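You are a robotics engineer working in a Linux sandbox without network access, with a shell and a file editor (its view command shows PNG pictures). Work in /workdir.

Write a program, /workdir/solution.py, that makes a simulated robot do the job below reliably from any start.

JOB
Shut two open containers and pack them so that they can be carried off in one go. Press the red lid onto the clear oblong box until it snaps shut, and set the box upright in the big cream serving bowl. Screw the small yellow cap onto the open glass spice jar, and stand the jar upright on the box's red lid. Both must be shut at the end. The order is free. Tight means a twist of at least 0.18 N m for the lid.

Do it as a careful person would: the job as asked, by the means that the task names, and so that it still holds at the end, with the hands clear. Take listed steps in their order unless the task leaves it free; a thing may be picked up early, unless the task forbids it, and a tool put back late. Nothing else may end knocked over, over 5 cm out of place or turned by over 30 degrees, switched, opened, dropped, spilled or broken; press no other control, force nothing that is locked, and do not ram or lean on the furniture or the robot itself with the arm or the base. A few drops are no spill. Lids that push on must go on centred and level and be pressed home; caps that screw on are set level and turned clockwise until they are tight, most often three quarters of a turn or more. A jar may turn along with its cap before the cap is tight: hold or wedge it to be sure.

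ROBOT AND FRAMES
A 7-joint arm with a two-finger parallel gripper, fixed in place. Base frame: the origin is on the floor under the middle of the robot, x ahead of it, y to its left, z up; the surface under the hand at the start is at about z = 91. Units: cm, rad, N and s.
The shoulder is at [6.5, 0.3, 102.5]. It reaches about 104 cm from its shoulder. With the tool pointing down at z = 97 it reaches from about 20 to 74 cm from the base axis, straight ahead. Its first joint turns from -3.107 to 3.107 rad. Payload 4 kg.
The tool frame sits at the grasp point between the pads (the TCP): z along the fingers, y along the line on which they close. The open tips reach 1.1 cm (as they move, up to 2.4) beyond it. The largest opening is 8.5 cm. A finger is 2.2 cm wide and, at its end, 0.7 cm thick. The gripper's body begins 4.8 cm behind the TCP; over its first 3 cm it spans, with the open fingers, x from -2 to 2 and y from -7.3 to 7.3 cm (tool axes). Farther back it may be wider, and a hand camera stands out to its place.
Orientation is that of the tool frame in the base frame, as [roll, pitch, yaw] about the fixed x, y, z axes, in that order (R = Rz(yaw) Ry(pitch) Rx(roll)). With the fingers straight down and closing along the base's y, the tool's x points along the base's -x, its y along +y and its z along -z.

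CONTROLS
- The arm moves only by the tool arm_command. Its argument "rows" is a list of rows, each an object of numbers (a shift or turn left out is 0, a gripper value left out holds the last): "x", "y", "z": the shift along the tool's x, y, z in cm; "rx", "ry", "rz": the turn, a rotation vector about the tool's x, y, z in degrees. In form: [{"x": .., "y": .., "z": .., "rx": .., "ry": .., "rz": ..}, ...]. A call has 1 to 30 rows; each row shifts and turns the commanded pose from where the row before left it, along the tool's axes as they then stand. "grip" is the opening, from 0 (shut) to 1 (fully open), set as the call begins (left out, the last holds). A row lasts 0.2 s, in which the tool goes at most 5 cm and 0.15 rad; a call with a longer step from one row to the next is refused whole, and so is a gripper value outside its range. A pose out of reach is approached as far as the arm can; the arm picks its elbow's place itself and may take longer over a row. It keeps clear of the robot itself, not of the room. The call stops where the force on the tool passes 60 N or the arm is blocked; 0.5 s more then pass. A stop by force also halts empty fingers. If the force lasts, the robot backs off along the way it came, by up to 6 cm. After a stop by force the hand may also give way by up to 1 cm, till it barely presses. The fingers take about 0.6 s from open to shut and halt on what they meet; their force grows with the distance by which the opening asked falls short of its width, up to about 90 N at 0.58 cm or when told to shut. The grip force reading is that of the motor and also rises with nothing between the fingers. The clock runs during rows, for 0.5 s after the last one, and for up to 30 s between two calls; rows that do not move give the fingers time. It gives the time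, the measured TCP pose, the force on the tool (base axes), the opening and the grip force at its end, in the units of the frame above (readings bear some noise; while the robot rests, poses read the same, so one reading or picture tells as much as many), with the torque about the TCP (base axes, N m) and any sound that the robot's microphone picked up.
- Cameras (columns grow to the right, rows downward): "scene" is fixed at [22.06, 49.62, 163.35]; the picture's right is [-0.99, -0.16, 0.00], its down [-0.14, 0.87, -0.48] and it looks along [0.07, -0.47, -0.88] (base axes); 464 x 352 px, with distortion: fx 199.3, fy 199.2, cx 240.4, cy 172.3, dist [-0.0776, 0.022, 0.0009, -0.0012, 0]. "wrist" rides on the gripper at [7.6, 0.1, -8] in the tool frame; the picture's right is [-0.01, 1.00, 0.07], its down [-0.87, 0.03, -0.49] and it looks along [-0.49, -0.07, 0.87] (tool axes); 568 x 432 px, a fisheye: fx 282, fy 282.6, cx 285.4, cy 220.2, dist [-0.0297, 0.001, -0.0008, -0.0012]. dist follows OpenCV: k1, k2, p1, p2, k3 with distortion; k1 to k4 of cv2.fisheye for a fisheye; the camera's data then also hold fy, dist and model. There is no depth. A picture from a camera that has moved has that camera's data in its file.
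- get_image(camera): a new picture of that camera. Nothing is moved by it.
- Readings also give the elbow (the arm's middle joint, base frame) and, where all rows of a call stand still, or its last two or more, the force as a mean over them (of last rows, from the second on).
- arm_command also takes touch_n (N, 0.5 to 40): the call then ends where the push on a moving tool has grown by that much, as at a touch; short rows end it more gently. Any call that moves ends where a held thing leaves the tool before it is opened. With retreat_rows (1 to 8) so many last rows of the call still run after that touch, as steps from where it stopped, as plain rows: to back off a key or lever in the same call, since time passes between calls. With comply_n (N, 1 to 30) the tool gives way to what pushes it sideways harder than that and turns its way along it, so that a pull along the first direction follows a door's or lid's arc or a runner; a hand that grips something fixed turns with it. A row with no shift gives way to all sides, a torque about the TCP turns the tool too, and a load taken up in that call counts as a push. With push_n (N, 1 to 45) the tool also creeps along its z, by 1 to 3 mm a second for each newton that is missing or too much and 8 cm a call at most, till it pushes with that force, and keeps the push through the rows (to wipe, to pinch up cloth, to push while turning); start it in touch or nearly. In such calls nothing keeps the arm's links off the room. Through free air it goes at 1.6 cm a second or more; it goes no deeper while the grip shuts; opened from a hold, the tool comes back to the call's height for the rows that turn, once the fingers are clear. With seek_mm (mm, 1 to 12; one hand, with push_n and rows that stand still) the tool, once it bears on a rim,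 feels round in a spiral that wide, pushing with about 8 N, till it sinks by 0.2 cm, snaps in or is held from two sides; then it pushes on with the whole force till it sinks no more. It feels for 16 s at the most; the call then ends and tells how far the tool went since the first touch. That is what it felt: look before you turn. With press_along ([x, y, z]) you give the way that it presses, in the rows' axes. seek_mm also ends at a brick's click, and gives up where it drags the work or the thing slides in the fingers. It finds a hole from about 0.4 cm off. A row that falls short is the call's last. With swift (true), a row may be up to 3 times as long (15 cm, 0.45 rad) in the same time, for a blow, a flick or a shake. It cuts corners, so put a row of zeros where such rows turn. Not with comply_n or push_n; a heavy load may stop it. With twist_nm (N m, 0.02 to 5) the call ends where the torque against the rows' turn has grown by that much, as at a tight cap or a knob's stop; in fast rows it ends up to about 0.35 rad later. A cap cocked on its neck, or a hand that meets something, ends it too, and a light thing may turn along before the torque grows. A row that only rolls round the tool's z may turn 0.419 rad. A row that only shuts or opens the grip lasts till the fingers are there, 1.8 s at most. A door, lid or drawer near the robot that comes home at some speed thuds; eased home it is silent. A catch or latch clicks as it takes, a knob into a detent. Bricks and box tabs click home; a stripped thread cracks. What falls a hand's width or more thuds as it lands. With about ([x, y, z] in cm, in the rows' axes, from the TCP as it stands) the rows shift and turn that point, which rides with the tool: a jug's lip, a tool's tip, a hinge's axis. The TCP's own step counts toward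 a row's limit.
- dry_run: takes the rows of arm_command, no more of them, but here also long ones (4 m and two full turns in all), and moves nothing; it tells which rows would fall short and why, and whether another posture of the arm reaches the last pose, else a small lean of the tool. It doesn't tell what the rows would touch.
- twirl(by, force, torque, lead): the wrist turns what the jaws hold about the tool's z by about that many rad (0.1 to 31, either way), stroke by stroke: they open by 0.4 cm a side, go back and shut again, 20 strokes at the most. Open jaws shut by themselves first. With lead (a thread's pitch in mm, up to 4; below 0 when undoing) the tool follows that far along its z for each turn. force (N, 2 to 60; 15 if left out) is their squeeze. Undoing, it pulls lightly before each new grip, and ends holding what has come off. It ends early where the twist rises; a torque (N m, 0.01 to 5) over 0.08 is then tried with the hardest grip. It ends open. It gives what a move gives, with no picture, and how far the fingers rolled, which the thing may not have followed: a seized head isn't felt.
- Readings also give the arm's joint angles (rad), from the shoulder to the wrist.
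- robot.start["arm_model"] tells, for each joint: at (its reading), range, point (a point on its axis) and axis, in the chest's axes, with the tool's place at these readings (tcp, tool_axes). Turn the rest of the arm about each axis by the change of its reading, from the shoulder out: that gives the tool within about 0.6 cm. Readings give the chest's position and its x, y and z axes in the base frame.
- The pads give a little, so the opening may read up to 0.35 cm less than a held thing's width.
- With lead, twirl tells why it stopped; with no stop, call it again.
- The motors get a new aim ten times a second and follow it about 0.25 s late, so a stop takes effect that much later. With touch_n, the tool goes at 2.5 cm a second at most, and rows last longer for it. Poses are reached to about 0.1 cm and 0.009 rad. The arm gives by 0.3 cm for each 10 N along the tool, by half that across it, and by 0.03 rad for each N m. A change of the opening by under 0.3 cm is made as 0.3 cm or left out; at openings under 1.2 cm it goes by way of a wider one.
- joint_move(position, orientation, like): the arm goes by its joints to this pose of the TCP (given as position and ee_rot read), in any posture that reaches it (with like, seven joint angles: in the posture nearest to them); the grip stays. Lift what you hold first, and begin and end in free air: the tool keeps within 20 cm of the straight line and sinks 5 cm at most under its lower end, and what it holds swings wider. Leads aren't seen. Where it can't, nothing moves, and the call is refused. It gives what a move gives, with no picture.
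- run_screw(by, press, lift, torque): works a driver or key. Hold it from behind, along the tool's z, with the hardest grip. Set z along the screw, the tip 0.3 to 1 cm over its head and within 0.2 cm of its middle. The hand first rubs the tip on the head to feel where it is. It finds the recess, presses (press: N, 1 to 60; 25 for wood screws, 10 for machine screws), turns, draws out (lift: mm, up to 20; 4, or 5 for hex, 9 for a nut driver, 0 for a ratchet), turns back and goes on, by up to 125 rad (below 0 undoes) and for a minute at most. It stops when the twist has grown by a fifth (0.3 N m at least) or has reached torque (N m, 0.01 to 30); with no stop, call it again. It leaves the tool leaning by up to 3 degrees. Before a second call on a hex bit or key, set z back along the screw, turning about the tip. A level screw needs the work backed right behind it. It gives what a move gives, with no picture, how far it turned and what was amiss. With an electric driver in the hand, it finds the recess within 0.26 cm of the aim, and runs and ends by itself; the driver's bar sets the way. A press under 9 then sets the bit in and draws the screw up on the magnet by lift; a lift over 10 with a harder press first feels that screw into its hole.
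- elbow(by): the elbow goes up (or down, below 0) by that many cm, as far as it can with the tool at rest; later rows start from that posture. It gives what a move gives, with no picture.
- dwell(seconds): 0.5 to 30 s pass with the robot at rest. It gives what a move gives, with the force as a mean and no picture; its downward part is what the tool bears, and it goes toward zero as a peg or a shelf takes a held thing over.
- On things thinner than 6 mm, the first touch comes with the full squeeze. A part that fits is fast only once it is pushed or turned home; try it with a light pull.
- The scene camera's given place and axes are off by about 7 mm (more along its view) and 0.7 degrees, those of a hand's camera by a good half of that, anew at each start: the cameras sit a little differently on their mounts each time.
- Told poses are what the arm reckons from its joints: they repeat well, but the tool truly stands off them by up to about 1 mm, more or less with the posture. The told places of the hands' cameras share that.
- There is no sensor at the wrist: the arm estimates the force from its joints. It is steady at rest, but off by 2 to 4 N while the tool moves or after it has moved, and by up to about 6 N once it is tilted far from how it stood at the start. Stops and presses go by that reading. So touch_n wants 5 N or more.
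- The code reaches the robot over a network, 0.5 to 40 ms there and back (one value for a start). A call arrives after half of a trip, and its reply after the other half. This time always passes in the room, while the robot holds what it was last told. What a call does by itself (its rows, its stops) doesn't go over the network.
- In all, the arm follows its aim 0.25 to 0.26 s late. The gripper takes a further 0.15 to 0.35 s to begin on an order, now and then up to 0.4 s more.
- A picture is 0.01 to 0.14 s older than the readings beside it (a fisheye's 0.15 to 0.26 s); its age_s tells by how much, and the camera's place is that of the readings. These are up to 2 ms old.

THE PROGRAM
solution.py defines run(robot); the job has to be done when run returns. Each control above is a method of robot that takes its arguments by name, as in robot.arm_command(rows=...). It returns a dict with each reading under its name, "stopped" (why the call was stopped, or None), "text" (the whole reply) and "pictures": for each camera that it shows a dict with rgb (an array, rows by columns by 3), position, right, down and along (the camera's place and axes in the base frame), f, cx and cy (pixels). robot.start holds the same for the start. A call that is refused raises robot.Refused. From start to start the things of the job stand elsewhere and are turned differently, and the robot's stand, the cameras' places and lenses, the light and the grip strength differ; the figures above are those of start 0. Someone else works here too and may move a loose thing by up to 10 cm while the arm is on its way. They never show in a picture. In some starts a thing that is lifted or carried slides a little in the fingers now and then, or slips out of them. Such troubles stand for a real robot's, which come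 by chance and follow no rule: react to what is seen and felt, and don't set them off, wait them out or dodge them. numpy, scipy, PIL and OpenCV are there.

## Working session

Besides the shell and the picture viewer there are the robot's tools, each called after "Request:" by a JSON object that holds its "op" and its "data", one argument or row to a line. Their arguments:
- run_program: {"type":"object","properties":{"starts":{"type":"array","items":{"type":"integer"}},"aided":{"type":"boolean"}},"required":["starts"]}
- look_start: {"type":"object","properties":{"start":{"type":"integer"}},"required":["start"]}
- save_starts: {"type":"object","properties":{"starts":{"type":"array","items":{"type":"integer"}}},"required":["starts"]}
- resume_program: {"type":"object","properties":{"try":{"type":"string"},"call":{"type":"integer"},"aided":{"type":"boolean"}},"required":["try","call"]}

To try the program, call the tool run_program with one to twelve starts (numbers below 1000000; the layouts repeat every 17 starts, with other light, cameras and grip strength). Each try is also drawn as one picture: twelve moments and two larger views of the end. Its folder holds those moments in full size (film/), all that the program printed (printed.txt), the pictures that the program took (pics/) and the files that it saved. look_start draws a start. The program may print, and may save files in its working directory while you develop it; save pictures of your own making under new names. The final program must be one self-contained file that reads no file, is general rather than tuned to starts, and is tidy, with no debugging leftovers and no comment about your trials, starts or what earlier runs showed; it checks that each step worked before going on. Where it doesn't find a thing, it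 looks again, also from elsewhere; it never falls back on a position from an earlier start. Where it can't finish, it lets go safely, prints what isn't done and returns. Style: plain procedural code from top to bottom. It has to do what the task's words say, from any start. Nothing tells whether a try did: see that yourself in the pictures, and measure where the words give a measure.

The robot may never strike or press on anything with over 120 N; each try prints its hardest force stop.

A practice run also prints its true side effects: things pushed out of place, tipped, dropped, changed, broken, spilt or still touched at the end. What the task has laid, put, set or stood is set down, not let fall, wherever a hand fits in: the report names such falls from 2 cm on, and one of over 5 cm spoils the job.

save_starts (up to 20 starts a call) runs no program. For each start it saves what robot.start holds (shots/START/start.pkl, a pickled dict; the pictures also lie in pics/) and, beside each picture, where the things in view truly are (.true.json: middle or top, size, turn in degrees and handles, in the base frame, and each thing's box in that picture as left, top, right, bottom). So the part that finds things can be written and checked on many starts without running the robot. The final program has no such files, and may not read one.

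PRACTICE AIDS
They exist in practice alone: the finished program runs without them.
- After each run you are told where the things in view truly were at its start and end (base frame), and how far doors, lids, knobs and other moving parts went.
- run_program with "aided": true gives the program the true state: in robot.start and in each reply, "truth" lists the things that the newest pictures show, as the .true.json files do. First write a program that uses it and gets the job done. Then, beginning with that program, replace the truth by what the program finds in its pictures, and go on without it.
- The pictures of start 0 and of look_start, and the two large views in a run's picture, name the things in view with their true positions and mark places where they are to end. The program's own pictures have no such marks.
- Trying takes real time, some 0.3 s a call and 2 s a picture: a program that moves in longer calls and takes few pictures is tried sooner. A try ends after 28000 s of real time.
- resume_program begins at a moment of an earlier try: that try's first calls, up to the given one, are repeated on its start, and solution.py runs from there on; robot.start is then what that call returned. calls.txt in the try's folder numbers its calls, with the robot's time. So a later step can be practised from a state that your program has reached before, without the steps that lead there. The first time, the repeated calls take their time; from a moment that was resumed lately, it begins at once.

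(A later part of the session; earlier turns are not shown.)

View /workdir/dev/show.png

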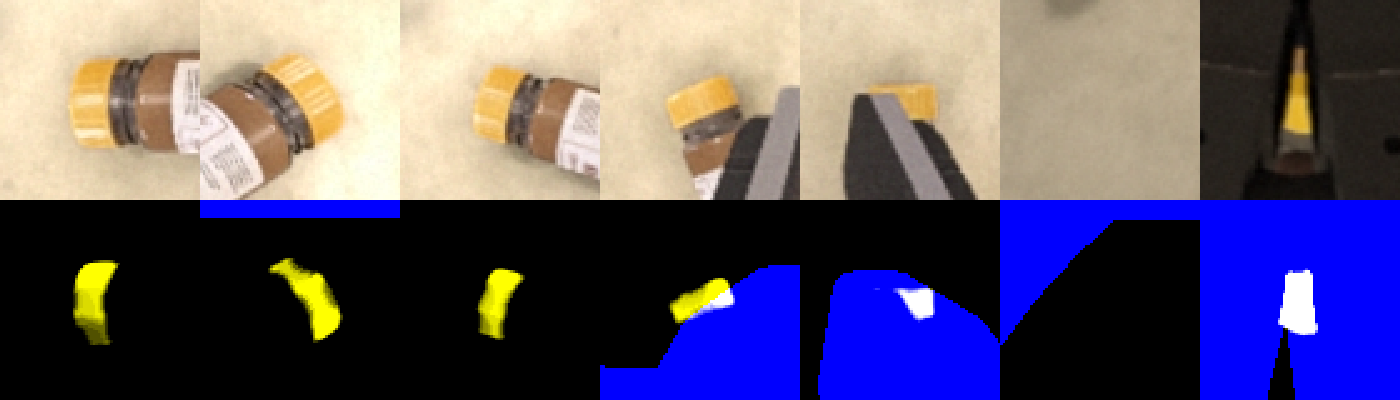

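```bash
cd /workdir && wc -l src/*.py && cat src/1_head.py && cat src/2_vision.py
```

```text
  155 src/1_head.py
  319 src/2_vision.py
  201 src/3_motion.py
  184 src/4_look.py
  287 src/5_job.py
  205 src/6_jar.py
   90 src/7_box.py
   90 src/9_run.py
 1531 total
"""Shut the food box and the spice jar, then stack bowl, box and jar.

Lengths are in cm and angles in degrees.
A thing's pose is [x, y, z of its top, yaw, roll, pitch, extra half length, extra half width].
A hand pose is the pair (TCP, tool axes). A hold is a hand pose in the held thing's own axes,
with the opening to come with and the width to be gripped.
Once shut, the box goes by its lid and the jar by its cap, which are easier to see.
"""
from collections import namedtuple
from itertools import groupby, product

import cv2
import numpy as np
from scipy.optimize import differential_evolution, least_squares
from scipy.spatial.transform import Rotation
from scipy.stats import theilslopes

UP = np.array([0.0, 0.0, 1.0])
SHOULDER = np.array([6.5, 0.3, 102.5])
UPPER_ARM, FOREARM, HAND = 42.1, 31.4, 31.0
FULL_OPENING = 8.5

# Outlines as half length, half width and corner radius; heights of the tops over the counter.
SHAPE = {"lid": (8.42, 4.86, 2.95), "box": (7.85, 4.22, 2.35), "cap": (1.85, 1.85, 1.85),
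         "jar": (1.6, 1.6, 1.6), "bowl": (12.4, 12.4, 12.4)}
HEIGHT = {"lid": 2.68, "box": 6.05, "cap": 1.8, "jar": 10.0, "bowl": 9.9}
ALIKE = {"lid": 180, "box": 180, "cap": 15, "jar": 15}    # turns after which a thing looks the same
SHUT_BOX, SHUT_JAR = 6.76, 10.35
BOX_IN_BOWL = 2.35          # how high over the counter the bowl's wall bears the box
SKIRT, TAB = 1.68, 1.0      # depth of the lid's skirt, and of its two end tabs below that
RIM, RECESS = 1.2, 0.37     # width of the lid's raised rim, and depth of the flat inside it
FLOOR = 0.35                # height of the box's floor
FLANGE = 0.45               # how far the box's bright flange lies under its top
SPICE = 3.0                 # how far under the jar's lip the spice shows
TIPPED = 15                 # a thing that leans more than this has fallen over
TALLEST = 19                # clutter is mapped up to this height

Hold = namedtuple("Hold", "place axes opening width")

arm = {}       # the newest readings, and what the hand holds
things = {}    # each thing's pose
tall = {}      # each thing's present height from foot to top
world = {}     # the counter's height and edge, the clutter on it, and the camera's mount


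class Trouble(Exception):
    """A step did not work."""


# ---------------------------------------------------------------- geometry

def turned(axis, angle):
    return Rotation.from_rotvec(np.asarray(axis, float) * np.radians(angle)).as_matrix()


def heading(angle):
    return np.array([np.cos(np.radians(angle)), np.sin(np.radians(angle)), 0.0])


def bearing(vector):
    return np.degrees(np.arctan2(vector[1], vector[0]))


def wrap(angle, period=360.0):
    return (angle + period / 2) % period - period / 2


def apart(a, b):
    """The level distance between places."""
    return np.linalg.norm(a[..., :2] - b[..., :2], axis=-1)


def upright(place, top, yaw=0.0):
    return np.r_[place[:2], top, yaw, 0, 0, 0, 0]


def axes_of(pose):
    return Rotation.from_euler("xyz", [pose[4], pose[5], pose[3]], degrees=True).as_matrix()


def pose_from(top, axes):
    roll, pitch, yaw = Rotation.from_matrix(axes).as_euler("xyz", degrees=True)
    return np.r_[top, yaw, roll, pitch, 0, 0]


def overturned(pose, height):
    """The pose of a thing of this height that fills the same space the other way up."""
    axes = axes_of(pose)
    return pose_from(pose[:3] - height * axes[:, 2], axes @ turned((1, 0, 0), 180))


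def tilt_of(pose):
    return np.degrees(np.arccos(min(axes_of(pose)[2, 2], 1.0)))


def pointing(yaw, lean=0.0):
    """Tool axes with the camera towards yaw and the fingers down, or leaning that way."""
    return turned(UP, yaw) @ turned((0, 1, 0), -lean) @ np.diag([1.0, -1.0, -1.0])


def hand_on(pose, hold, lift=0.0):
    """Where the hand is when it has this hold on a thing at this pose."""
    axes = axes_of(pose)
    return pose[:3] + axes @ hold.place + lift * UP, axes @ hold.axes


def hold_of(pose):
    """The hold that the hand, as it stands, has on a thing at this pose."""
    axes = axes_of(pose)
    return arm["hold"]._replace(place=(arm["tcp"] - pose[:3]) @ axes, axes=axes.T @ arm["tool"])


def held_pose(tcp, tool):
    """Where the held thing is when the hand is here."""
    axes = tool @ arm["hold"].axes.T
    return pose_from(tcp - axes @ arm["hold"].place, axes)


def tip_reach(width):
    """How far the finger tips stand beyond the TCP at this opening."""
    return np.sqrt(5.75 ** 2 - (width / 2 - 0.55) ** 2) - 3.38


def ring(kind, count=72):
    """Evenly spaced points and outward normals of a thing's outline, in its own axes."""
    a, b, r = SHAPE[kind]
    angle = np.radians(np.arange(0.25, 361, 0.5))
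    normal = np.c_[np.cos(angle), np.sin(angle)]
    dense = np.sign(normal) * [a - r, b - r] + r * normal
    run = np.r_[0, np.cumsum(np.linalg.norm(np.diff(dense, axis=0), axis=1))]
    at = np.linspace(0, run[720], count, endpoint=False)
    x, y, nx, ny = (np.interp(at, run, column) for column in np.c_[dense, normal].T)
    return np.c_[x, y, 0 * x], np.c_[nx, ny, 0 * x]


def shell(kind, pose):
    """Points all over a thing's outer wall."""
    points, normals = ring(kind, 12 if kind in ("cap", "jar") else 48)
    flare = {"bowl": 0.1, "lid": 0.1, "jar": 0.55}.get(kind, 0.3)
    taper = {"bowl": 7.0, "box": 1.2, "lid": 0.2 * tall[kind]}.get(kind, 0.0)
    rings = [points + (flare - taper * share ** 3) * normals - share * tall[kind] * UP
             for share in np.linspace(0, 1, 6)]
    return pose[:3] + np.vstack(rings) @ axes_of(pose).T


def outside_of(kind, pose, points):
    """How far points lie outside a thing's outline, seen along its axis."""
    a, b, r = SHAPE[kind]
    over = np.abs((points - pose[:3]) @ axes_of(pose))[..., :2] - [a - r, b - r]
    return np.linalg.norm(np.maximum(over, 0), axis=-1) + np.minimum(over.max(-1), 0) - r


def from_edge(points):
    """How far points lie behind the counter's front edge."""
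    return points[..., 0] - np.polyval(world["edge"], points[..., 1])

# ---------------------------------------------------------------- pictures

def camera_of(view, mount=None):
    """The hand camera's place and axes, corrected for how it truly sits on its bracket."""
    mount = world["mount"] if mount is None else mount
    eye = view["eye"] + view["tool"] @ mount[:3]
    return eye, turned(mount[3:], 1.0) @ view["axes"]


def project(view, points, mount=None):
    eye, axes = camera_of(view, mount)
    q = (points - eye) @ axes.T
    radius = np.hypot(q[..., 0], q[..., 1]) + 1e-9
    angle = np.arctan2(radius, q[..., 2])
    bent = angle * np.polyval(np.r_[view["dist"][3::-1], 1.0], np.minimum(angle, 1.4) ** 2)
    return view["middle"] + view["focal"] * q[..., :2] * (bent / radius)[..., None]


def sample(image, pixels):
    return cv2.remap(image, pixels.astype(np.float32), None, cv2.INTER_LINEAR)


def disc(radius):
    return cv2.getStructuringElement(cv2.MORPH_ELLIPSE, (2 * radius + 1, 2 * radius + 1))


def grown(mask, radius):
    return cv2.dilate(mask.astype(np.uint8), disc(radius)) > 0


def shadow(view, points):
    """True on the pixels that a convex body with these corners covers."""
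    mask = np.zeros(view["grey"].shape, np.uint8)
    corners = np.round(8 * project(view, points)).astype(np.int32)
    return cv2.fillConvexPoly(mask, cv2.convexHull(corners), 1, shift=3) > 0


def open_sight(view, tcp, width, load):
    """1 where the picture shows the room; 0 on the hand, on its load and outside the lens circle."""
    rows, columns = view["grey"].shape
    hidden = np.ones((rows, columns), np.uint8)
    cv2.circle(hidden, tuple(int(c) for c in view["middle"]), int(0.49 * columns), 0, -1)
    hidden[[0, -1]] = hidden[:, [0, -1]] = 1
    half, tip = width / 2, tip_reach(width)
    finger = [(1.1, half, tip), (1.1, half + 0.8, tip), (1.1, half + 1.7, tip - 1.5),
              (1.1, half, tip - 4), (1.1, half + 1.9, tip - 4)]
    links = [(1.9, half + 0.2, tip - 3.8), (1.9, half + 3.4, tip - 3.8), (1.9, 0.9, -7), (1.9, 7.4, -7)]
    for part in (finger, links):
        for side in (1, -1):
            corners = np.array([(face * x, side * y, z) for x, y, z in part for face in (1, -1)])
            between = (corners[:, None] + corners[None]).reshape(-1, 3) / 2
            hidden |= shadow(view, tcp + between @ view["tool"].T)
    if load is not None:
        hidden |= shadow(view, load)
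    return (~grown(hidden, 7)).astype(np.float32)


def make_view(picture, tcp, tool, width, load=None):
    rgb = cv2.GaussianBlur(picture["rgb"].astype(np.float32), (0, 0), 0.8) + 8
    red, green, blue = cv2.split(np.log(rgb))
    view = {"eye": np.array(picture["position"], float), "tool": tool,
            "axes": np.array([picture["right"], picture["down"], picture["along"]], float),
            "focal": np.array([picture["f"], picture.get("fy", picture["f"])]),
            "middle": np.array([picture["cx"], picture["cy"]]), "dist": np.array(picture["dist"], float),
            "colour": np.log(rgb), "grey": (red + green + blue) / 3,
            "red": red - green - 0.5 * np.maximum(green - blue, 0)}
    view["open"] = open_sight(view, tcp, width, load)
    view["edges"] = cv2.morphologyEx(view["grey"], cv2.MORPH_GRADIENT, np.ones((3, 3), np.uint8)) > 0.12
    plain = (view["open"] > 0) & (view["red"] < 0.3)
    lit = plain & (view["grey"] >= np.percentile(view["grey"][plain], 55))
    view["counter"] = counter = np.median(view["colour"][lit], axis=0)
    warm, yellow = (hue - np.median(hue[lit]) for hue in (red - green, green - blue))
    view["glare"] = (green > counter[1]) & (yellow > 0.06)
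    greens = grown((yellow > 0.3) & (warm + 0.15 * (red - counter[0]) < -0.1) & (warm < 0), 5)
    golden = np.clip((yellow - np.maximum(warm, 0) - 0.2) / 0.17, 0, 1) * ~greens
    view["shows"] = {"lid": np.clip((view["red"] - 0.25) / 0.2, 0, 1),
                     "cap": cv2.morphologyEx(golden, cv2.MORPH_CLOSE, disc(9)),
                     "spice": np.clip((warm + yellow - 0.18) / 0.15, 0, 1) * (warm > 0) * (warm < yellow + 0.12)}
    r, g, b = cv2.split(np.exp(view["colour"] - counter))
    view["lid"], view["cap"] = r - g, g - b
    return view


# ---------------------------------------------------------------- finding things

def evidence(kind, view, grid, cell):
    """What speaks for a thing on a level grid, the lie of edges and its colour, and how much each cell counts."""
    pixels = project(view, grid)
    weight, colour = sample(view["open"], pixels), np.zeros(grid.shape[:2])
    if kind in ("lid", "cap"):
        return sample(view["shows"][kind], pixels)[..., None], weight
    if kind == "jar":
        rays = grid - SPICE * UP - view["eye"]
        past_cap = np.linalg.norm(np.cross(things["cap"][:3] - UP - view["eye"], rays), axis=2) / np.linalg.norm(rays, axis=2)
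        colour = sample(view["shows"]["spice"], project(view, grid - SPICE * UP)) * (past_cap > 2.6)
    weight *= sample((~grown(view["red"] > 0.4, 6)).astype(np.float32), pixels)
    grey = cv2.GaussianBlur(sample(view["grey"], pixels), (0, 0), 0.8)
    gx, gy = cv2.Sobel(grey, -1, 1, 0), cv2.Sobel(grey, -1, 0, 1)
    edges = np.dstack([gx * gx - gy * gy, 2 * gx * gy]) / (gx * gx + gy * gy + 0.005)[..., None]
    return np.dstack([cv2.GaussianBlur(edges, (0, 0), 0.24 / cell), colour]), weight


def stencils(kind, yaw, cell):
    """The patterns that a thing's parts leave in its evidence; a perfect match scores 1."""
    a, b, r = SHAPE[kind]
    reach = int((np.hypot(a - r, b - r) + r + 2.6) / cell)
    x, y = np.meshgrid(*[np.arange(-reach, reach + 1) * cell] * 2)
    c, s, _ = heading(yaw)
    x, y = c * x + s * y, c * y - s * x
    u, v = np.abs(x) - (a - r), np.abs(y) - (b - r)
    outside = np.hypot(np.maximum(u, 0), np.maximum(v, 0)) + np.minimum(np.maximum(u, v), 0) - r
    inner, outer = outside < 0, (outside > 1.2) & (outside < 2.4)
    patch = (inner / inner.sum() - outer / outer.sum())[..., None]
    if kind in ("lid", "cap"):
        return [patch]
    ny, nx = np.gradient(outside, cell)
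    band = np.exp(-0.5 * (outside / (0.6 * cell)) ** 2)
    sides = [band * ((u > v) == end) * ((x if end else y) * sign > 0) for end in (0, 1) for sign in (1, -1)]
    rims = [np.dstack([nx * nx - ny * ny, 2 * nx * ny, 0 * x]) * (side / side.sum())[..., None]
            for side in ([band] if kind == "bowl" else sides)]
    return rims + [patch * (0, 0, 1)] * (4 if kind == "jar" else 0)


def search(kind, views, low, high, top, skip=()):
    """The best match for a thing between two corners: its rough pose and its score."""
    cell = {"lid": 0.4, "bowl": 0.4}.get(kind, 0.2)
    level = top - {"lid": 0.7, "cap": 0.6, "bowl": 0}.get(kind, FLANGE)
    border = len(stencils(kind, 0, cell)[0]) // 2
    xs, ys = (np.arange(low[i] - border * cell, high[i] + border * cell, cell) for i in (0, 1))
    grid = np.dstack(np.meshgrid(xs, ys, [level]))
    total, count = 0, 0
    for view in views:
        found, weight = evidence(kind, view, grid, cell)
        ray = view["eye"] - grid
        weight = weight * (ray[..., 2] / np.linalg.norm(ray, axis=2)) ** 2
        total, count = total + found * weight[..., None], count + weight[..., None]
    mean = (total / np.maximum(count, min(0.3 * len(views), 1))).astype(np.float32)
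    if kind == "box":
        mean /= np.sqrt(cv2.GaussianBlur((mean ** 2).sum(2), (0, 0), 1.5 / cell))[..., None] * 2 + 0.2
    middles = grid[border:-border, border:-border]
    allowed = np.ones(middles.shape[:2], bool)
    for place, radius in skip:
        allowed &= apart(middles, place) > radius
    best, pose = -np.inf, None
    for yaw in np.arange(0, 180, {"box": 3, "lid": 5}.get(kind, 180)):
        parts = [cv2.matchTemplate(mean, part.astype(np.float32), cv2.TM_CCORR) for part in stencils(kind, yaw, cell)]
        score = np.prod(np.maximum(parts, 0.01), axis=0) ** (1 / len(parts))
        score[~allowed] = -1
        at = np.unravel_index(np.argmax(score), score.shape)
        if score[at] > best:
            best, pose = float(score[at]), upright(middles[at], top, yaw)
    return pose, best


def silhouette(kind, pose, eye):
    """The points of a thing that form its outline from this eye, in its own axes, and their normals."""
    points, normals = ring(kind, 32 if kind in ("cap", "jar") else 96)
    levels = {"lid": [(0.4, 0), (0.12, 0.12), (0, 0.4), (0, SKIRT)],
              "cap": [(0.1, 0), (0, 0.1), (0, HEIGHT["cap"])], "box": [(0, FLANGE)], "jar": [(0, 0.4)]}.get(kind, [(0, 0)])
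    rings = [points - inset * normals - depth * UP for inset, depth in levels]
    if kind == "lid":
        tab = (np.abs(points[:, 1:2]) < 2.7)
        rings.append(np.where(tab, points + 0.05 * normals - (SKIRT + TAB) * UP, rings[-1]))
    rings = np.array(rings)
    ray = rings - (eye - pose[:3]) @ axes_of(pose)
    outermost = np.argmax((ray * normals).sum(2) / np.maximum(np.abs(ray[..., 2]), 0.1), axis=0)
    return rings[outermost, np.arange(len(points))], normals


def placed(pose, points, normals):
    return pose[:3] + (points + normals * [pose[6], pose[7], 0]) @ axes_of(pose).T


def trace(kind, pose, view, span):
    """Look across the expected outline, up to span to each side, for the true one in a picture."""
    points, normals = silhouette(kind, pose, camera_of(view)[0])
    expected = project(view, placed(pose, points, normals))
    outward = (project(view, placed(pose, points + 0.1 * normals, normals)) - expected) / 0.1
    along = project(view, placed(pose, points + 0.1 * np.cross(UP, normals), normals)) - expected
    across = along[:, ::-1] * [1, -1] / np.linalg.norm(along, axis=1, keepdims=True)
    offsets = np.arange(-span - 0.6, span + 0.61, 0.04)
    lines = expected[:, None] + offsets[None, :, None] * outward[:, None]
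    image = view[{"lid": "lid", "cap": "cap", "bowl": "colour"}.get(kind, "grey")]
    spread = (-3, -2, -1, 0, 1, 2, 3) if kind in ("box", "bowl") else (-1, 0, 1)
    profile = np.mean([sample(image, lines + k * along[:, None]) for k in spread], axis=0)
    profile = cv2.GaussianBlur(profile, (21, 1), 2.2)
    slope = np.gradient(profile, 0.04, axis=1)
    if kind == "bowl":
        strength, least = np.linalg.norm(slope, axis=2), 0.2
    elif kind in ("box", "jar"):
        strength, least = np.gradient(slope, 0.04, axis=1) * (-1 if kind == "box" else 1), 0.4
    else:
        strength, least = -slope, 0.2
    near = np.exp(-0.5 * (offsets / span) ** 2) * (np.abs(offsets) <= span)
    crest = (strength >= np.roll(strength, 1, axis=1)) & (strength >= np.roll(strength, -1, axis=1))
    peak = np.clip(np.argmax(strength * crest * near, axis=1), 1, len(offsets) - 2)
    before, at, after = (strength[np.arange(len(peak)), peak + k] for k in (-1, 0, 1))
    shift = offsets[peak] + 0.02 * (after - before) / np.maximum(2 * at - before - after, 1e-6)
    seen = expected + shift[:, None] * outward
    visible = sample(view["open"], expected[None])[0] > 0.99
    good = visible & (at > least) & (near[peak] > 0)
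    good[good] &= sample(view["open"], np.clip(seen, -9, 9999)[None])[0][good] > 0.99
    return {"view": view, "points": points[good], "normals": normals[good], "seen": seen[good],
            "across": across[good], "visible": int(visible.sum())}


def misfit(traced, pose, mount=None):
    pixels = project(traced["view"], placed(pose, traced["points"], traced["normals"]), mount)
    return ((pixels - traced["seen"]) * traced["across"]).sum(1)


def facing(views, pose):
    """The views that look steeply enough on this place."""
    return [v for v in views if apart(v["eye"], pose) < 0.85 * (v["eye"][2] - pose[2])]


def fit(poses, slack, views, spans=(0.9, 0.5, 0.3), mount_slack=(0,) * 6):
    """Fit the things' outlines, and the camera's mount if it has slack, to the pictures.

    slack tells for each figure of each pose how far it may be off; 0 keeps it fixed.
    Returns the poses, the mount and for each thing the share of its outline that matches.
    """
    kinds = list(poses)
    first = np.concatenate([world["mount"]] + [poses[kind] for kind in kinds])
    scale = np.concatenate([mount_slack] + [slack[kind] for kind in kinds]).astype(float)
    free = scale > 0

    def unpack(steps):
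        full = first.copy()
        full[free] += steps * scale[free]
        return dict(zip(kinds, full[6:].reshape(-1, 8))), full[:6]

    def residuals(steps):
        now, mount = unpack(steps)
        errors = np.concatenate([[]] + [misfit(t, now[kind], mount) for kind, t in traces])
        return np.r_[np.sign(errors) * np.sqrt(np.log1p((errors / soft) ** 2)), steps]

    steps = np.zeros(free.sum())
    for span in spans:
        now, mount = unpack(steps)
        kept, world["mount"], soft = world["mount"], mount, max(0.8, 3 * span)
        traces = [(kind, trace(kind, now[kind], view, span)) for kind in kinds
                  for view in (facing(views, now[kind]) or views)]
        world["mount"] = kept
        steps = least_squares(residuals, steps, diff_step=None, max_nfev=15).x
    now, mount = unpack(steps)
    share = {}
    for kind in kinds:
        own = [t for k, t in traces if k == kind]
        matched = sum((np.abs(misfit(t, now[kind], mount)) < 1.6).sum() for t in own)
        share[kind] = matched / max(sum(t["visible"] for t in own), 12)
    return now, mount, share


def fit_tumbled(kind, near, views, most_tilt):
    """The pose in which the lid or the cap best covers its colour in the pictures, and how much it covers."""
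    outline = ring(kind, 24)[0]
    coloured, whole = (np.vstack([outline, outline - depth * UP]) for depth in (SKIRT, tall[kind]))
    colours = [np.maximum(view["shows"][kind] - 0.45, view["glare"] - 1.0) * view["open"] for view in views]
    glass = [(0.02 - 0.04 * grown(~grown(view["edges"], 8), 10)) * view["open"] for view in views]

    def top_and_axes(figures):
        axes = Rotation.from_euler("ZYZ", figures[3:], degrees=True).as_matrix()
        return figures[:3] + SKIRT / 2 * axes[:, 2], axes

    def covered(top, axes, points, gains):
        return np.concatenate([gain[shadow(view, top + points @ axes.T)] for view, gain in zip(views, gains)])

    def cost(figures):
        top, axes = top_and_axes(figures)
        sunk = max(world["counter"] - top[2] - ((whole if kind == "cap" else coloured) @ axes[2]).min(), 0)
        jar = covered(top, axes, whole, glass).sum() if tall[kind] == SHUT_JAR else 0
        return 500 * sunk - covered(top, axes, coloured, colours).sum() - jar

    bounds = [(x - 4, x + 4) for x in near[:2]] + [(world["counter"], world["counter"] + 20),
                                                   (near[3] - 20, near[3] + 200), sorted((0, most_tilt)), (-135, 135)]
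    standing = np.r_[near[:3] - SKIRT / 2 * UP, near[3] + 90, 0, 90]
    best = differential_evolution(cost, bounds, x0=standing, maxiter=80, tol=0.002, polish=False, seed=0).x
    gains = covered(*top_and_axes(best), coloured, colours)
    print("   tumbled", kind, best, "%.2f %.0f" % (gains.mean(), gains.sum())) #D
    return pose_from(*top_and_axes(best)), gains.sum() * (gains.sum() > 0.2 * np.count_nonzero(gains))


def bare_counter(view):
    """1 where the picture shows nothing but the counter, lit or in shadow."""
    change = view["colour"] - view["counter"]
    shade = change.mean(2)
    tint = np.abs(change - shade[..., None]).max(2)
    smooth = ~grown((shade < -0.9) | (tint > 0.22) | view["edges"], 13)
    count, patches = cv2.connectedComponents(smooth.astype(np.uint8))
    alike = [n for n in range(1, count) if np.median((shade - 2 * tint)[patches == n]) > -0.5]
    return view["open"] * grown(np.isin(patches, alike), 12)


def map_counter(views):
    """Carve away all space through which bare counter is seen; what is left standing is clutter."""
    grid = np.dstack(np.meshgrid(np.arange(25.0, 96), np.arange(-70.0, 61), [world["counter"]]))
    masks = [bare_counter(view) for view in views]
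    layers = []
    for height in range(TALLEST):
        free, sightings = 0, 0
        for view, mask in zip(views, masks):
            pixels = project(view, grid + height * UP)
            free, sightings = free + (sample(mask, pixels) > 0.9), sightings + sample(view["open"], pixels)
        if height == 0:
            agreed = free > np.maximum(0.5 * sightings, 1)
            first = grid[np.arange(len(grid)), np.argmax(agreed, axis=1)][agreed.any(1)]
            world["edge"] = theilslopes(first[:, 0], first[:, 1], method="joint")[:2]
            world["bare"] = grid[free > 0]
            covered = (free == 0) & (sightings > 0.5) & (from_edge(grid) > 3)
            standing = grown(~grown(~covered, 1), 1)
        standing = standing & (free == 0)
        layers.append(grid[standing] + height * UP)
    clutter = np.vstack(layers[1:])
    for kind, pose in things.items():
        beside = apart(clutter[:, None], shell(kind, pose)).min(1) > (3.0 if kind == "jar" else 1.5)
        clutter = clutter[beside & (outside_of(kind, upright(pose, pose[2], pose[3]), clutter) > 0)]
    world["clutter"] = clutter
```

```bash
cd /workdir && cat dev/t9.py dev/t10.py dev/t4.py dev/build.sh dev/sub.py
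```

```text
exec(open('/workdir/dev/off.py').read())
L=pickle.load(open('runs/060_start41/views.pkl','rb'))
def state(i):
    l=L[i-1]; world.update(mount=l['mount'],counter=l['counter']); things.clear(); things.update(l['things']); tall.update(l['tall'])
for i,k in ((49,'lid'),(51,'lid'),(65,'lid'),(77,'lid'),(89,'lid'),(91,'lid'),(124,'cap')):
    state(i); q=spot(k,[view_of(x) for x in L[i-2:i]]); print(i,q,q is not None and tilt_of(q))
state(134); print(seek('cap',[view_of(x) for x in L[124:134]],*AREA))
exec(open('/workdir/dev/off.py').read())
rows=[]
for run,idx in (('060_start41',(123,124,130,131,132)),('058_start34',(97,98))):
    L=pickle.load(open('runs/%s/views.pkl'%run,'rb'))
    for i in idx:
        l=L[i-1]; world.update(mount=l['mount'],counter=l['counter']); v=view_of(l)
        u,w=np.maximum(project(v,np.array(l['truth']['cap']['centre'])).astype(int),40)
        a=l['pic']['rgb']; m=(np.dstack([v['shows']['cap']]*2+[1-v['open']])*255).astype(np.uint8)
        c=lambda im: cv2.resize(im[w-40:w+40,u-40:u+40],(200,200),interpolation=cv2.INTER_NEAREST)
        rows.append(np.vstack([c(a),c(m)])); ch=(v['colour']-v['counter'])[w-2:w+3,u-2:u+3].mean((0,1))
        print(i,np.exp(v['counter']),ch[0]-ch[1],ch[1]-ch[2],ch[1],l['stack'])
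cv2.imwrite('dev/show.png',np.hstack(rows)[...,::-1])
exec(open('/workdir/dev/t7.py').read().split("if __name__")[0])
E={'cap':[], 'lid':[]}
for d,i,kind,T,P in pairs(sys.argv[1:]):
    if kind not in E: continue
    t=T[kind]; t0=time.time(); q=spot(kind,[view_of(p) for p in P])
    if q is None: print(d,i,kind,'NONE'); continue
    e=np.r_[apart(q[:3]-.85*axes_of(q)[:,2],np.array(t['centre'])),(q[:3]-.85*axes_of(q)[:,2])[2]-t['centre'][2],tilt_of(q)-t['tilt'],time.time()-t0]; E[kind].append(e)
    if e[0]>.6 or abs(e[1])>.9 or abs(e[2])>4 or t['tilt']>10: print(d,i,kind,e,t['tilt'], 'jar' in T and round(wrap(bearing(axes_of(q)[:,2])-bearing(np.array(t['centre'])-T['jar']['centre']))))
for k in E:
    if E[k]: print(k,len(E[k]),np.min(E[k],0),np.mean(E[k],0),np.max(E[k],0))
#!/bin/sh
cd /workdir
if [ "$1" = final ]; then cat src/*.py | grep -v '#D$' > solution.py; else cat src/*.py dev/hook.py $2 $3 > solution.py; fi
python -m py_compile solution.py && wc -l solution.py
def sub(f, pairs):
    s=open(f).read()
    for a,b in pairs:
        if isinstance(a,tuple):
            i=s.index(a[0]); j=s.index(a[1],i) if a[1] else len(s); s=s[:i]+b+s[j:]
        else:
            assert s.count(a)==1,(f,a,s.count(a)); s=s.replace(a,b)
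    open(f,'w').write(s)
```

```bash
cd /workdir && cat src/3_motion.py src/4_look.py
```

```text
# ---------------------------------------------------------------- reach and room

def posture(tcp, tool):
    """The arm's stretch, the wrist's bend and the hand's roll at this hand pose, with the elbow up."""
    wrist = tcp - HAND * tool[:, 2] - SHOULDER
    stretch = np.linalg.norm(wrist)
    kink = np.arccos(np.clip((stretch ** 2 + FOREARM ** 2 - UPPER_ARM ** 2) / (2 * FOREARM * stretch), -1, 1))
    forearm = turned(heading(bearing(wrist) + 90), np.degrees(kink)) @ wrist / stretch @ tool
    return stretch, np.degrees(np.arccos(forearm[2])), bearing(forearm)


def strain(tcp, tool):
    """0 where the arm reaches with ease, 1 near its limits, and growing fast beyond them."""
    stretch, bend, roll = posture(tcp, tool)
    return max((stretch - 68) / 4, (bend - 105) / 8, (25 - bend) / 10, (abs(roll) - 110) / 40, 0) ** 4


def obstacles(*without):
    return np.vstack([world["clutter"]] + [shell(k, pose) for k, pose in things.items() if k not in without])


def hand_boxes(width):
    """The low and high corners of boxes round the fingers, their links, the housing with the camera, and the wrist."""
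    half = width / 2
    low = np.array([(-1.1, -half - 1.4, -2), (-2, -max(half + 3.3, 5), -7.5), (-5.7, -4.2, -17), (-4.5, -4.5, -30)])
    return low, np.c_[(1.1, 2, 10.3, 4.5), -low[:, 1], (tip_reach(width), tip_reach(width) - 3.2, -7.5, -17)]


def room(tcp, tool, width, points):
    """How far the hand stays from these points."""
    local = ((points[apart(points, tcp) < 30] - tcp) @ tool)[:, None]
    return np.linalg.norm(local - np.clip(local, *hand_boxes(width)), axis=2).min(initial=9.0)


def scraping(tcp, tool, width):
    """What speaks against the fingers and the rest of the hand being this low over the counter."""
    low, high = hand_boxes(width)
    fingers, *rest = tcp[2] + np.minimum(low * tool[2], high * tool[2]).sum(1) - world["counter"]
    return 20 * max(0.4 - fingers, 0) + crowding(2 * min(rest) - 1)


def room_for(kind, pose, points):
    """How far a thing at this pose stays from these points."""
    beyond = np.abs((points - pose[:3]) @ axes_of(pose)[:, 2] + tall[kind] / 2) - tall[kind] / 2
    return np.hypot(np.maximum(outside_of(kind, pose, points) - 0.4, 0), 1.5 * np.maximum(beyond, 0)).min(initial=9.0)


def crowding(gap):
    return max(3.0 - gap, 0) ** 3 / 4


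def crowded(tcp, tool, points):
    """What speaks against the hand and its load being here, among these points."""
    cost = crowding(room(tcp, tool, arm["width"], points))
    if arm["held"]:
        load = held_pose(tcp, tool)
        cost += crowding(room_for(arm["held"], load, points)) + 0.1 * max(5 - from_edge(load), 0)
    return cost


def clear_of(hold):
    """How far the hand has to be drawn back for its fingers to be clear of the thing."""
    return min((tip_reach(0) - hold.place[2] + 1.0) / max(-hold.axes[2, 2], 0.1), 7.5)


def mishaps_near(tcp, tool):
    """How often a step has gone wrong with the hand about here."""
    return sum(apart(tcp, place) < 10 and np.trace(tool.T @ axes) > 2.6 for place, axes in world["mishaps"])


def awkwardness(pose, hold, points, lift):
    """What speaks against coming down from this height to this hold on a thing."""
    tcp, tool = hand_on(pose, hold)
    places = tcp, tcp + lift * UP, tcp - clear_of(hold) * tool[:, 2]
    cost = max(strain(place, tool) + crowding(room(place, tool, hold.opening, points)) for place in places)
    return cost + scraping(tcp, tool, hold.opening) + 10 * tool[2, 1] ** 2 + 1.5 * mishaps_near(tcp, tool)


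def within_reach(tcp, tool):
    """The hand pose drawn in towards the robot, and leaned out from it, as far as need be."""
    angle = bearing(tcp - SHOULDER)
    while posture(tcp, tool)[0] > 71.5 and apart(tcp, SHOULDER) > 20:
        tcp = tcp - 0.25 * heading(angle)
    return tcp, turned(heading(angle - 90), 0.6 * max(posture(tcp, tool)[1] - 112, 0)) @ tool


def swing(start, goal, step, bow=0.0):
    """Hand poses that ease from start to goal round the robot, without winding the wrist past its stop."""
    ends = np.array([(bearing(tcp - SHOULDER), apart(tcp, SHOULDER), tcp[2]) for tcp, _ in (start, goal)])
    yaws = [end[0] + wrap(bearing(tool[:, 1]) + 90 - end[0]) for end, (_, tool) in zip(ends, (start, goal))]
    spin = yaws[1] - yaws[0]
    rest = Rotation.from_matrix(start[1].T @ turned(UP, -spin) @ goal[1]).as_rotvec(degrees=True)
    length = 1.15 * np.linalg.norm(goal[0] - start[0]) + 2 * abs(bow)
    count = int(max(length / step, (abs(spin) + np.linalg.norm(rest)) / 6.3)) + 1
    even = np.arange(1, count + 1) / count
    poses = []
    for share in 0.5 * even + 0.25 * (1 - np.cos(np.pi * even)):
        angle, radius, height = ends[0] + share * (ends[1] - ends[0])
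        place = SHOULDER + (radius + bow * np.sin(np.pi * share)) * heading(angle)
        poses.append((np.r_[place[:2], height], turned(UP, share * spin) @ start[1] @ turned(rest, share)))
    return poses


def route(goal):
    """A low way to the goal that keeps the hand and its load clear, and the load over the counter."""
    start, held = (arm["tcp"], arm["tool"]), arm["held"]
    points, step = obstacles(held), 2.0 if held else 3.2
    lowest = min(start[0][2], goal[0][2])
    lifts = np.arange(0 if held == "jar" else 1.5, max(world["counter"] + TALLEST + 12 - lowest, 2), 1.5)
    best, least = None, np.inf
    for cost, lift, bow in sorted((0.2 * lift + 0.1 * abs(bow), lift, bow) for lift in lifts for bow in (0, -5, -10, 5)):
        if cost >= least:
            break
        first, last = (within_reach(np.r_[tcp[:2], max(tcp[2], lowest + lift)], tool) for tcp, tool in (start, goal))
        poses = swing(start, first, step) + swing(first, last, step, bow) + swing(last, goal, step)
        for tcp, tool in poses:
            stretch, bend, _ = posture(tcp, tool)
            cost += crowded(tcp, tool, points) + 5 * max(stretch - 72, 0) + max(bend - 116, 0)
            if cost >= least:
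                break
        if cost < least:
            best, least = poses, cost
    return best


# ---------------------------------------------------------------- moving

def read(reply):
    arm.update(tcp=np.array(reply["position"], float), tool=Rotation.from_euler("xyz", reply["ee_rot"]).as_matrix(),
               width=min(reply["width"], FULL_OPENING), push=reply["wrist_force"][2],
               roll=np.degrees(reply["joint angles"][6]))
    world["snapped"] |= "snap" in str(reply.get("heard"))
    dev_reply(reply) #D
    return reply


def follow(robot, poses, **options):
    """Move through hand poses, one row each. Tells whether a touch that was asked for ended the move."""
    rows, tcp, tool = [], arm["tcp"], arm["tool"]
    for next_tcp, next_tool in poses:
        turn = Rotation.from_matrix(tool.T @ next_tool).as_rotvec(degrees=True)
        rows.append(dict(zip(("x", "y", "z", "rx", "ry", "rz"), np.r_[(next_tcp - tcp) @ tool, turn].tolist())))
        tcp, tool = next_tcp, next_tool
    for first in range(0, len(rows), 30):
        stopped = read(robot.arm_command(rows=rows[first:first + 30], **options))["stopped"]
        if stopped and "touch_n" in options and "asked" in stopped:
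            return True
        if stopped:
            raise Trouble(stopped)
    return False


def glide(robot, tcp, tool=None, step=1.0, **options):
    """Move in a straight line."""
    turn = np.zeros(3) if tool is None else Rotation.from_matrix(arm["tool"].T @ tool).as_rotvec(degrees=True)
    count = int(max(np.linalg.norm(tcp - arm["tcp"]) / step, np.linalg.norm(turn) / min(8 * step, 8))) + 1
    return follow(robot, [(arm["tcp"] + share * (tcp - arm["tcp"]), arm["tool"] @ turned(turn, share))
                          for share in np.arange(1, count + 1) / count], **options)


def settle(robot, tcp, tool, within):
    """Move to a hand pose nearby and correct what the joints' friction leaves of the way."""
    glide(robot, tcp, tool, 0.5)
    for _ in range(20):
        if np.all(np.abs(tcp - arm["tcp"]) <= within):
            break
        if arm["push"] > 12:
            raise Trouble("something is in the hand's way")
        glide(robot, arm["tcp"] + 0.8 * (tcp - arm["tcp"]))


def travel(robot, tcp, tool):
    for _ in range(2):
        follow(robot, route((tcp, tool)) + [(tcp, tool)])
        if np.linalg.norm(tcp - arm["tcp"]) < 1 and np.trace(tool.T @ arm["tool"]) > 2.995:
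            return
    raise Trouble("the arm fell short of its aim")


def rise(robot, height, step=1.0):
    lifts = np.linspace(0, height, int(abs(height) / step) + 2)[1:]
    follow(robot, [within_reach(arm["tcp"] + lift * UP, arm["tool"]) for lift in lifts])


def feel(robot, way, step=0.06, force=5):
    """Go this way slowly till something bears the hand, and tell whether it did."""
    return glide(robot, arm["tcp"] + way, step=step, touch_n=force)


def ease_off(robot):
    """Take back a push, so that the hand does not plunge when it lets go."""
    for _ in range(8):
        if arm["push"] < 5:
            break
        read(robot.arm_command(rows=[{"z": -0.035 * arm["push"]}] * 2))


def set_opening(robot, width):
    read(robot.arm_command(rows=[{}], grip=float(np.clip(width / FULL_OPENING, 0, 1))))


# ---------------------------------------------------------------- looking

AREA = ((35, -62), (86, 55))
# The hand's bearing and distance from the shoulder, its lean and its turn for each picture of the counter.
SURVEY = ((36, 44, 17, 0), (12, 44, 17, 0), (-12, 44, 17, 0), (-36, 44, 17, 0), (-36, 58, 17, -65),
          (-8, 58, 17, -65), (-24, 68, 30, 0), (-2, 68, 30, 0), (-4, 58, 17, 65), (26, 58, 17, 65))
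SLACK = {"lid": (2, 2, 2, 10, 5, 5, 0.2, 0.2), "box": (1, 1, 0, 5, 0, 0, 0.2, 0.2), "cap": (2, 2, 0, 0, 0, 0, 0.1, 0.1),
         "jar": (0.5, 0.5, 0, 0, 0, 0, 0, 0), "bowl": (2, 2, 1, 0, 0, 0, 0.4, 0.4)}
LEAST_SCORE = {"lid": 0.15, "box": 0.4, "cap": 0.3, "jar": 0.28, "bowl": 0.55}
LEAST_SHARE = {"lid": 0.75, "box": 0.5, "cap": 0.4, "jar": 0.4, "bowl": 0.6}


def snap(robot):
    load = shell(arm["held"], held_pose(arm["tcp"], arm["tool"])) if arm["held"] else None
    picture = robot.get_image(camera="wrist")["pictures"]["wrist"]
    dev_picture(picture, load) #D
    return make_view(picture, arm["tcp"], arm["tool"], arm["width"], load)


def leaning(angle, lean, turn):
    return pointing(angle, lean) @ turned(UP, -turn)


def unwind(robot):
    """Bring the arm high over the counter into a posture with the elbow up and the wrist in mid range."""
    rise(robot, max(world["counter"] + 30 - arm["tcp"][2], 0), 2.0)
    angle = bearing(arm["tcp"] - SHOULDER)
    place = np.r_[(SHOULDER + 42 * heading(angle))[:2], world["counter"] + 30]
    read(robot.joint_move(position=place.tolist(), like=[float(np.radians(angle)), 0.3, 0, 1.3, 0, 1.5, 0],
                          orientation=Rotation.from_matrix(pointing(angle, 15)).as_euler("xyz").tolist()))


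def survey(robot, shift=0):
    """Pictures of the whole counter."""
    unwind(robot)
    views = []
    for angle, radius, lean, turn in SURVEY:
        place = SHOULDER + radius * heading(angle + shift)
        travel(robot, np.r_[place[:2], world["counter"] + 28], leaning(angle + shift, lean, turn))
        views.append(snap(robot))
    return views


def look_at(robot, kind, turn):
    """A picture from close above a thing, aimed past whatever the hand holds."""
    target, points = things[kind][:3] - tall[kind] / 2 * axes_of(things[kind])[:, 2], obstacles(arm["held"])
    angle, lowest = bearing(target - SHOULDER), max(world["counter"] + 22.5, things[kind][2] + 11 + SHAPE[kind][0] / 2)
    eye, sight = np.array([8.0, 0.0, -8.0]), np.array([-0.42 if kind == "jar" else -0.16, 0.0, 1.0])
    if arm["held"]:
        lowest += tall[arm["held"]]
        sight[:2] = 0, -0.11 * ((held_pose(arm["tcp"], arm["tool"])[:3] - arm["tcp"]) @ arm["tool"])[1]
    options = []
    for height, lean in product(lowest + np.arange(0, 12, 2), range(0, 60, 3)):
        tool = leaning(angle, lean, turn)
        tcp = target - tool @ (eye + sight * (target[2] - height - tool[2] @ eye) / (tool[2] @ sight))
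        options.append((0.05 * height + 0.02 * lean + strain(tcp, tool) + crowded(tcp, tool, points), tcp, tool))
    travel(robot, *min(options, key=lambda option: option[0])[1:])
    return snap(robot)


def taken_places(kind):
    """Places where a pale or brown thing can't be, as another thing stands there."""
    return [(things["bowl"], SHAPE["bowl"][0])] if kind in ("box", "jar") else []


def refine(kind, guesses, views):
    """The thing's exact pose near the best of these rough ones, or None if its outline isn't there."""
    spans = (1.5, 0.9, 0.5, 0.3) if kind == "lid" else (0.7, 0.5, 0.3)
    matches = [fit({kind: pose}, {kind: SLACK[kind]}, views, spans) for pose in guesses]
    found, _, share = max(matches, key=lambda match: match[2][kind])
    dev_pose("refine share %.2f" % share[kind], kind, found[kind]) #D
    return found[kind] if share[kind] > LEAST_SHARE[kind] else None


def seek(kind, views, low, high, ruled_out=()):
    """The best match for a thing between two corners, at any height at which it may have come to rest."""
    heights = {"lid": (2.7, 5, 7, 9.5, 12), "cap": (1.8, 4, 6, 8, 10.4, 13, 16, 19)}.get(kind, [HEIGHT[kind]])
    skip = taken_places(kind) + list(ruled_out)
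    return max((search(kind, views, low, high, world["counter"] + height, skip) for height in heights),
               key=lambda match: match[1])


def look_alikes(kind, pose):
    """The poses that a rough match can't tell apart: the jar's many rings, the loose lid's two faces."""
    if kind == "jar":
        return [pose] + [upright(pose[:3] + heading(angle), pose[2]) for angle in range(0, 360, 45)]
    return [pose, overturned(pose, SKIRT)] if tall[kind] == HEIGHT["lid"] else [pose]


def spot(kind, views):
    """The thing's pose if the pictures show it anywhere near where it is expected, or None."""
    guess = things[kind]
    pose, score = seek(kind, views, guess[:2] - 14, guess[:2] + 14)
    print("   spot", kind, round(score, 2)) #D
    if score < LEAST_SCORE[kind]:
        return None
    if kind in ("lid", "cap"):
        (level, level_gain), *tilted = (fit_tumbled(kind, pose, views, most_tilt) for most_tilt in (1, 92, -92))
        pose, gain = max(tilted, key=lambda match: match[1])
        if max(gain, level_gain) <= 0:
            return None
        jar_stands = tall[kind] == SHUT_JAR and tilt_of(guess) < 5 and np.linalg.norm(level[:3] - guess[:3]) < 1.2
        if jar_stands or tilt_of(pose) < 5 or gain < (1.08 if kind == "cap" else 1.01) * level_gain:
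            pose = upright(level, guess[2] if abs(level[2] - guess[2]) < 1 else level[2], level[3])
        elif tilt_of(pose) > (TIPPED if kind == "cap" else 60):
            return pose
    return refine(kind, look_alikes(kind, pose), views)


def locate(robot, kind):
    """Look closely at a thing from two sides. Where it isn't found, survey the counter anew."""
    ruled_out, overview = [], []
    for attempt in range(5):
        turn = (70 if arm["roll"] > 0 else -70) * (1 - 0.08 * attempt)
        guess, pose = things[kind], spot(kind, [look_at(robot, kind, turn), look_at(robot, kind, -turn)])
        if pose is None:
            print("TROUBLE lost sight of", kind, DEV["truth"].get(kind)) #D
            if attempt > 1: raise SystemExit #D
            overview = survey(robot, 6 * (-1) ** attempt)
            things[kind] = seek(kind, overview, *AREA, ruled_out)[0]
            ruled_out.append((things[kind], 5))
        else:
            things[kind] = pose if tilt_of(pose) > 2.5 else upright(pose, pose[2], pose[3])
            if tilt_of(pose) > 5: print("CHECK tilted", kind, pose[:3], round(tilt_of(pose)), DEV["truth"].get(kind)) #D
        if overview:
            map_counter(overview)
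        if pose is not None and apart(pose, guess) < 4:
            return things[kind]
    raise Trouble(f"the {kind} is nowhere to be seen")


def still_there(kind, view):
    """Whether the thing is where it was last seen, as far as this picture can tell."""
    known = things[kind]
    if np.linalg.norm(np.linspace(view["eye"], known[:3], 20)[:-3, None] - obstacles(kind, arm["held"]), axis=2).min() < 1.5:
        print("CHECK hidden", kind) #D
        return True
    if kind == "jar":
        there = search(kind, [view], known[:2] - 0.6, known[:2] + 0.7, known[2])[1] > LEAST_SCORE[kind]
    else:
        pose = refine(kind, [known], [view])
        there = pose is not None and apart(pose, known) < 0.6 and abs(wrap(pose[3] - known[3])) < 2.5
    if there != dev_unmoved(kind) and DEV["truth"] or not there: print("CHECK", there, kind, "truly unmoved" if dev_unmoved(kind) else "truly moved") #D
    return there


def look_round(robot, *kinds):
    """Make sure that these things have not been moved into the way."""
    for kind in kinds:
        if not still_there(kind, look_at(robot, kind, 0)):
            locate(robot, kind)


def take_stock(robot):
    """Find the things, the counter and the clutter, and how the camera sits on the hand."""
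    for shift in (0, 6, -6):
        views = survey(robot, shift)
        rough = {kind: search(kind, views, *AREA, world["counter"] + HEIGHT[kind])[0] for kind in ("lid", "cap", "bowl")}
        slack = {kind: (2, 2, 2, SLACK[kind][3], 0, 0, *SLACK[kind][6:]) for kind in rough}
        found, mount, share = fit(rough, slack, views, (1.5, 0.9, 0.5, 0.3), (0.4, 0.4, 0.4, 0.5, 0.5, 0.5))
        if share["lid"] > 0.7:
            things.update(found)
            world.update(mount=mount, counter=found["lid"][2] - HEIGHT["lid"])
            for kind in ("box", "jar"):
                things[kind] = search(kind, views, *AREA, world["counter"] + HEIGHT[kind], taken_places(kind))[0]
            map_counter(views)
            set_counter(world["counter"])
            for kind in things: dev_pose("survey", kind, things[kind]) #D
            for kind in ("jar", "box"):
                locate(robot, kind)
            return
    raise Trouble("the lid is nowhere to be seen")


def set_counter(height):
    """Take over a better measure of the counter's height."""
    change = height - world["counter"]
    world["counter"] = height
    world["mount"][2] -= change
    world["clutter"][:, 2] += change
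    for kind, pose in things.items():
        pose[2] = height + tall[kind]
```

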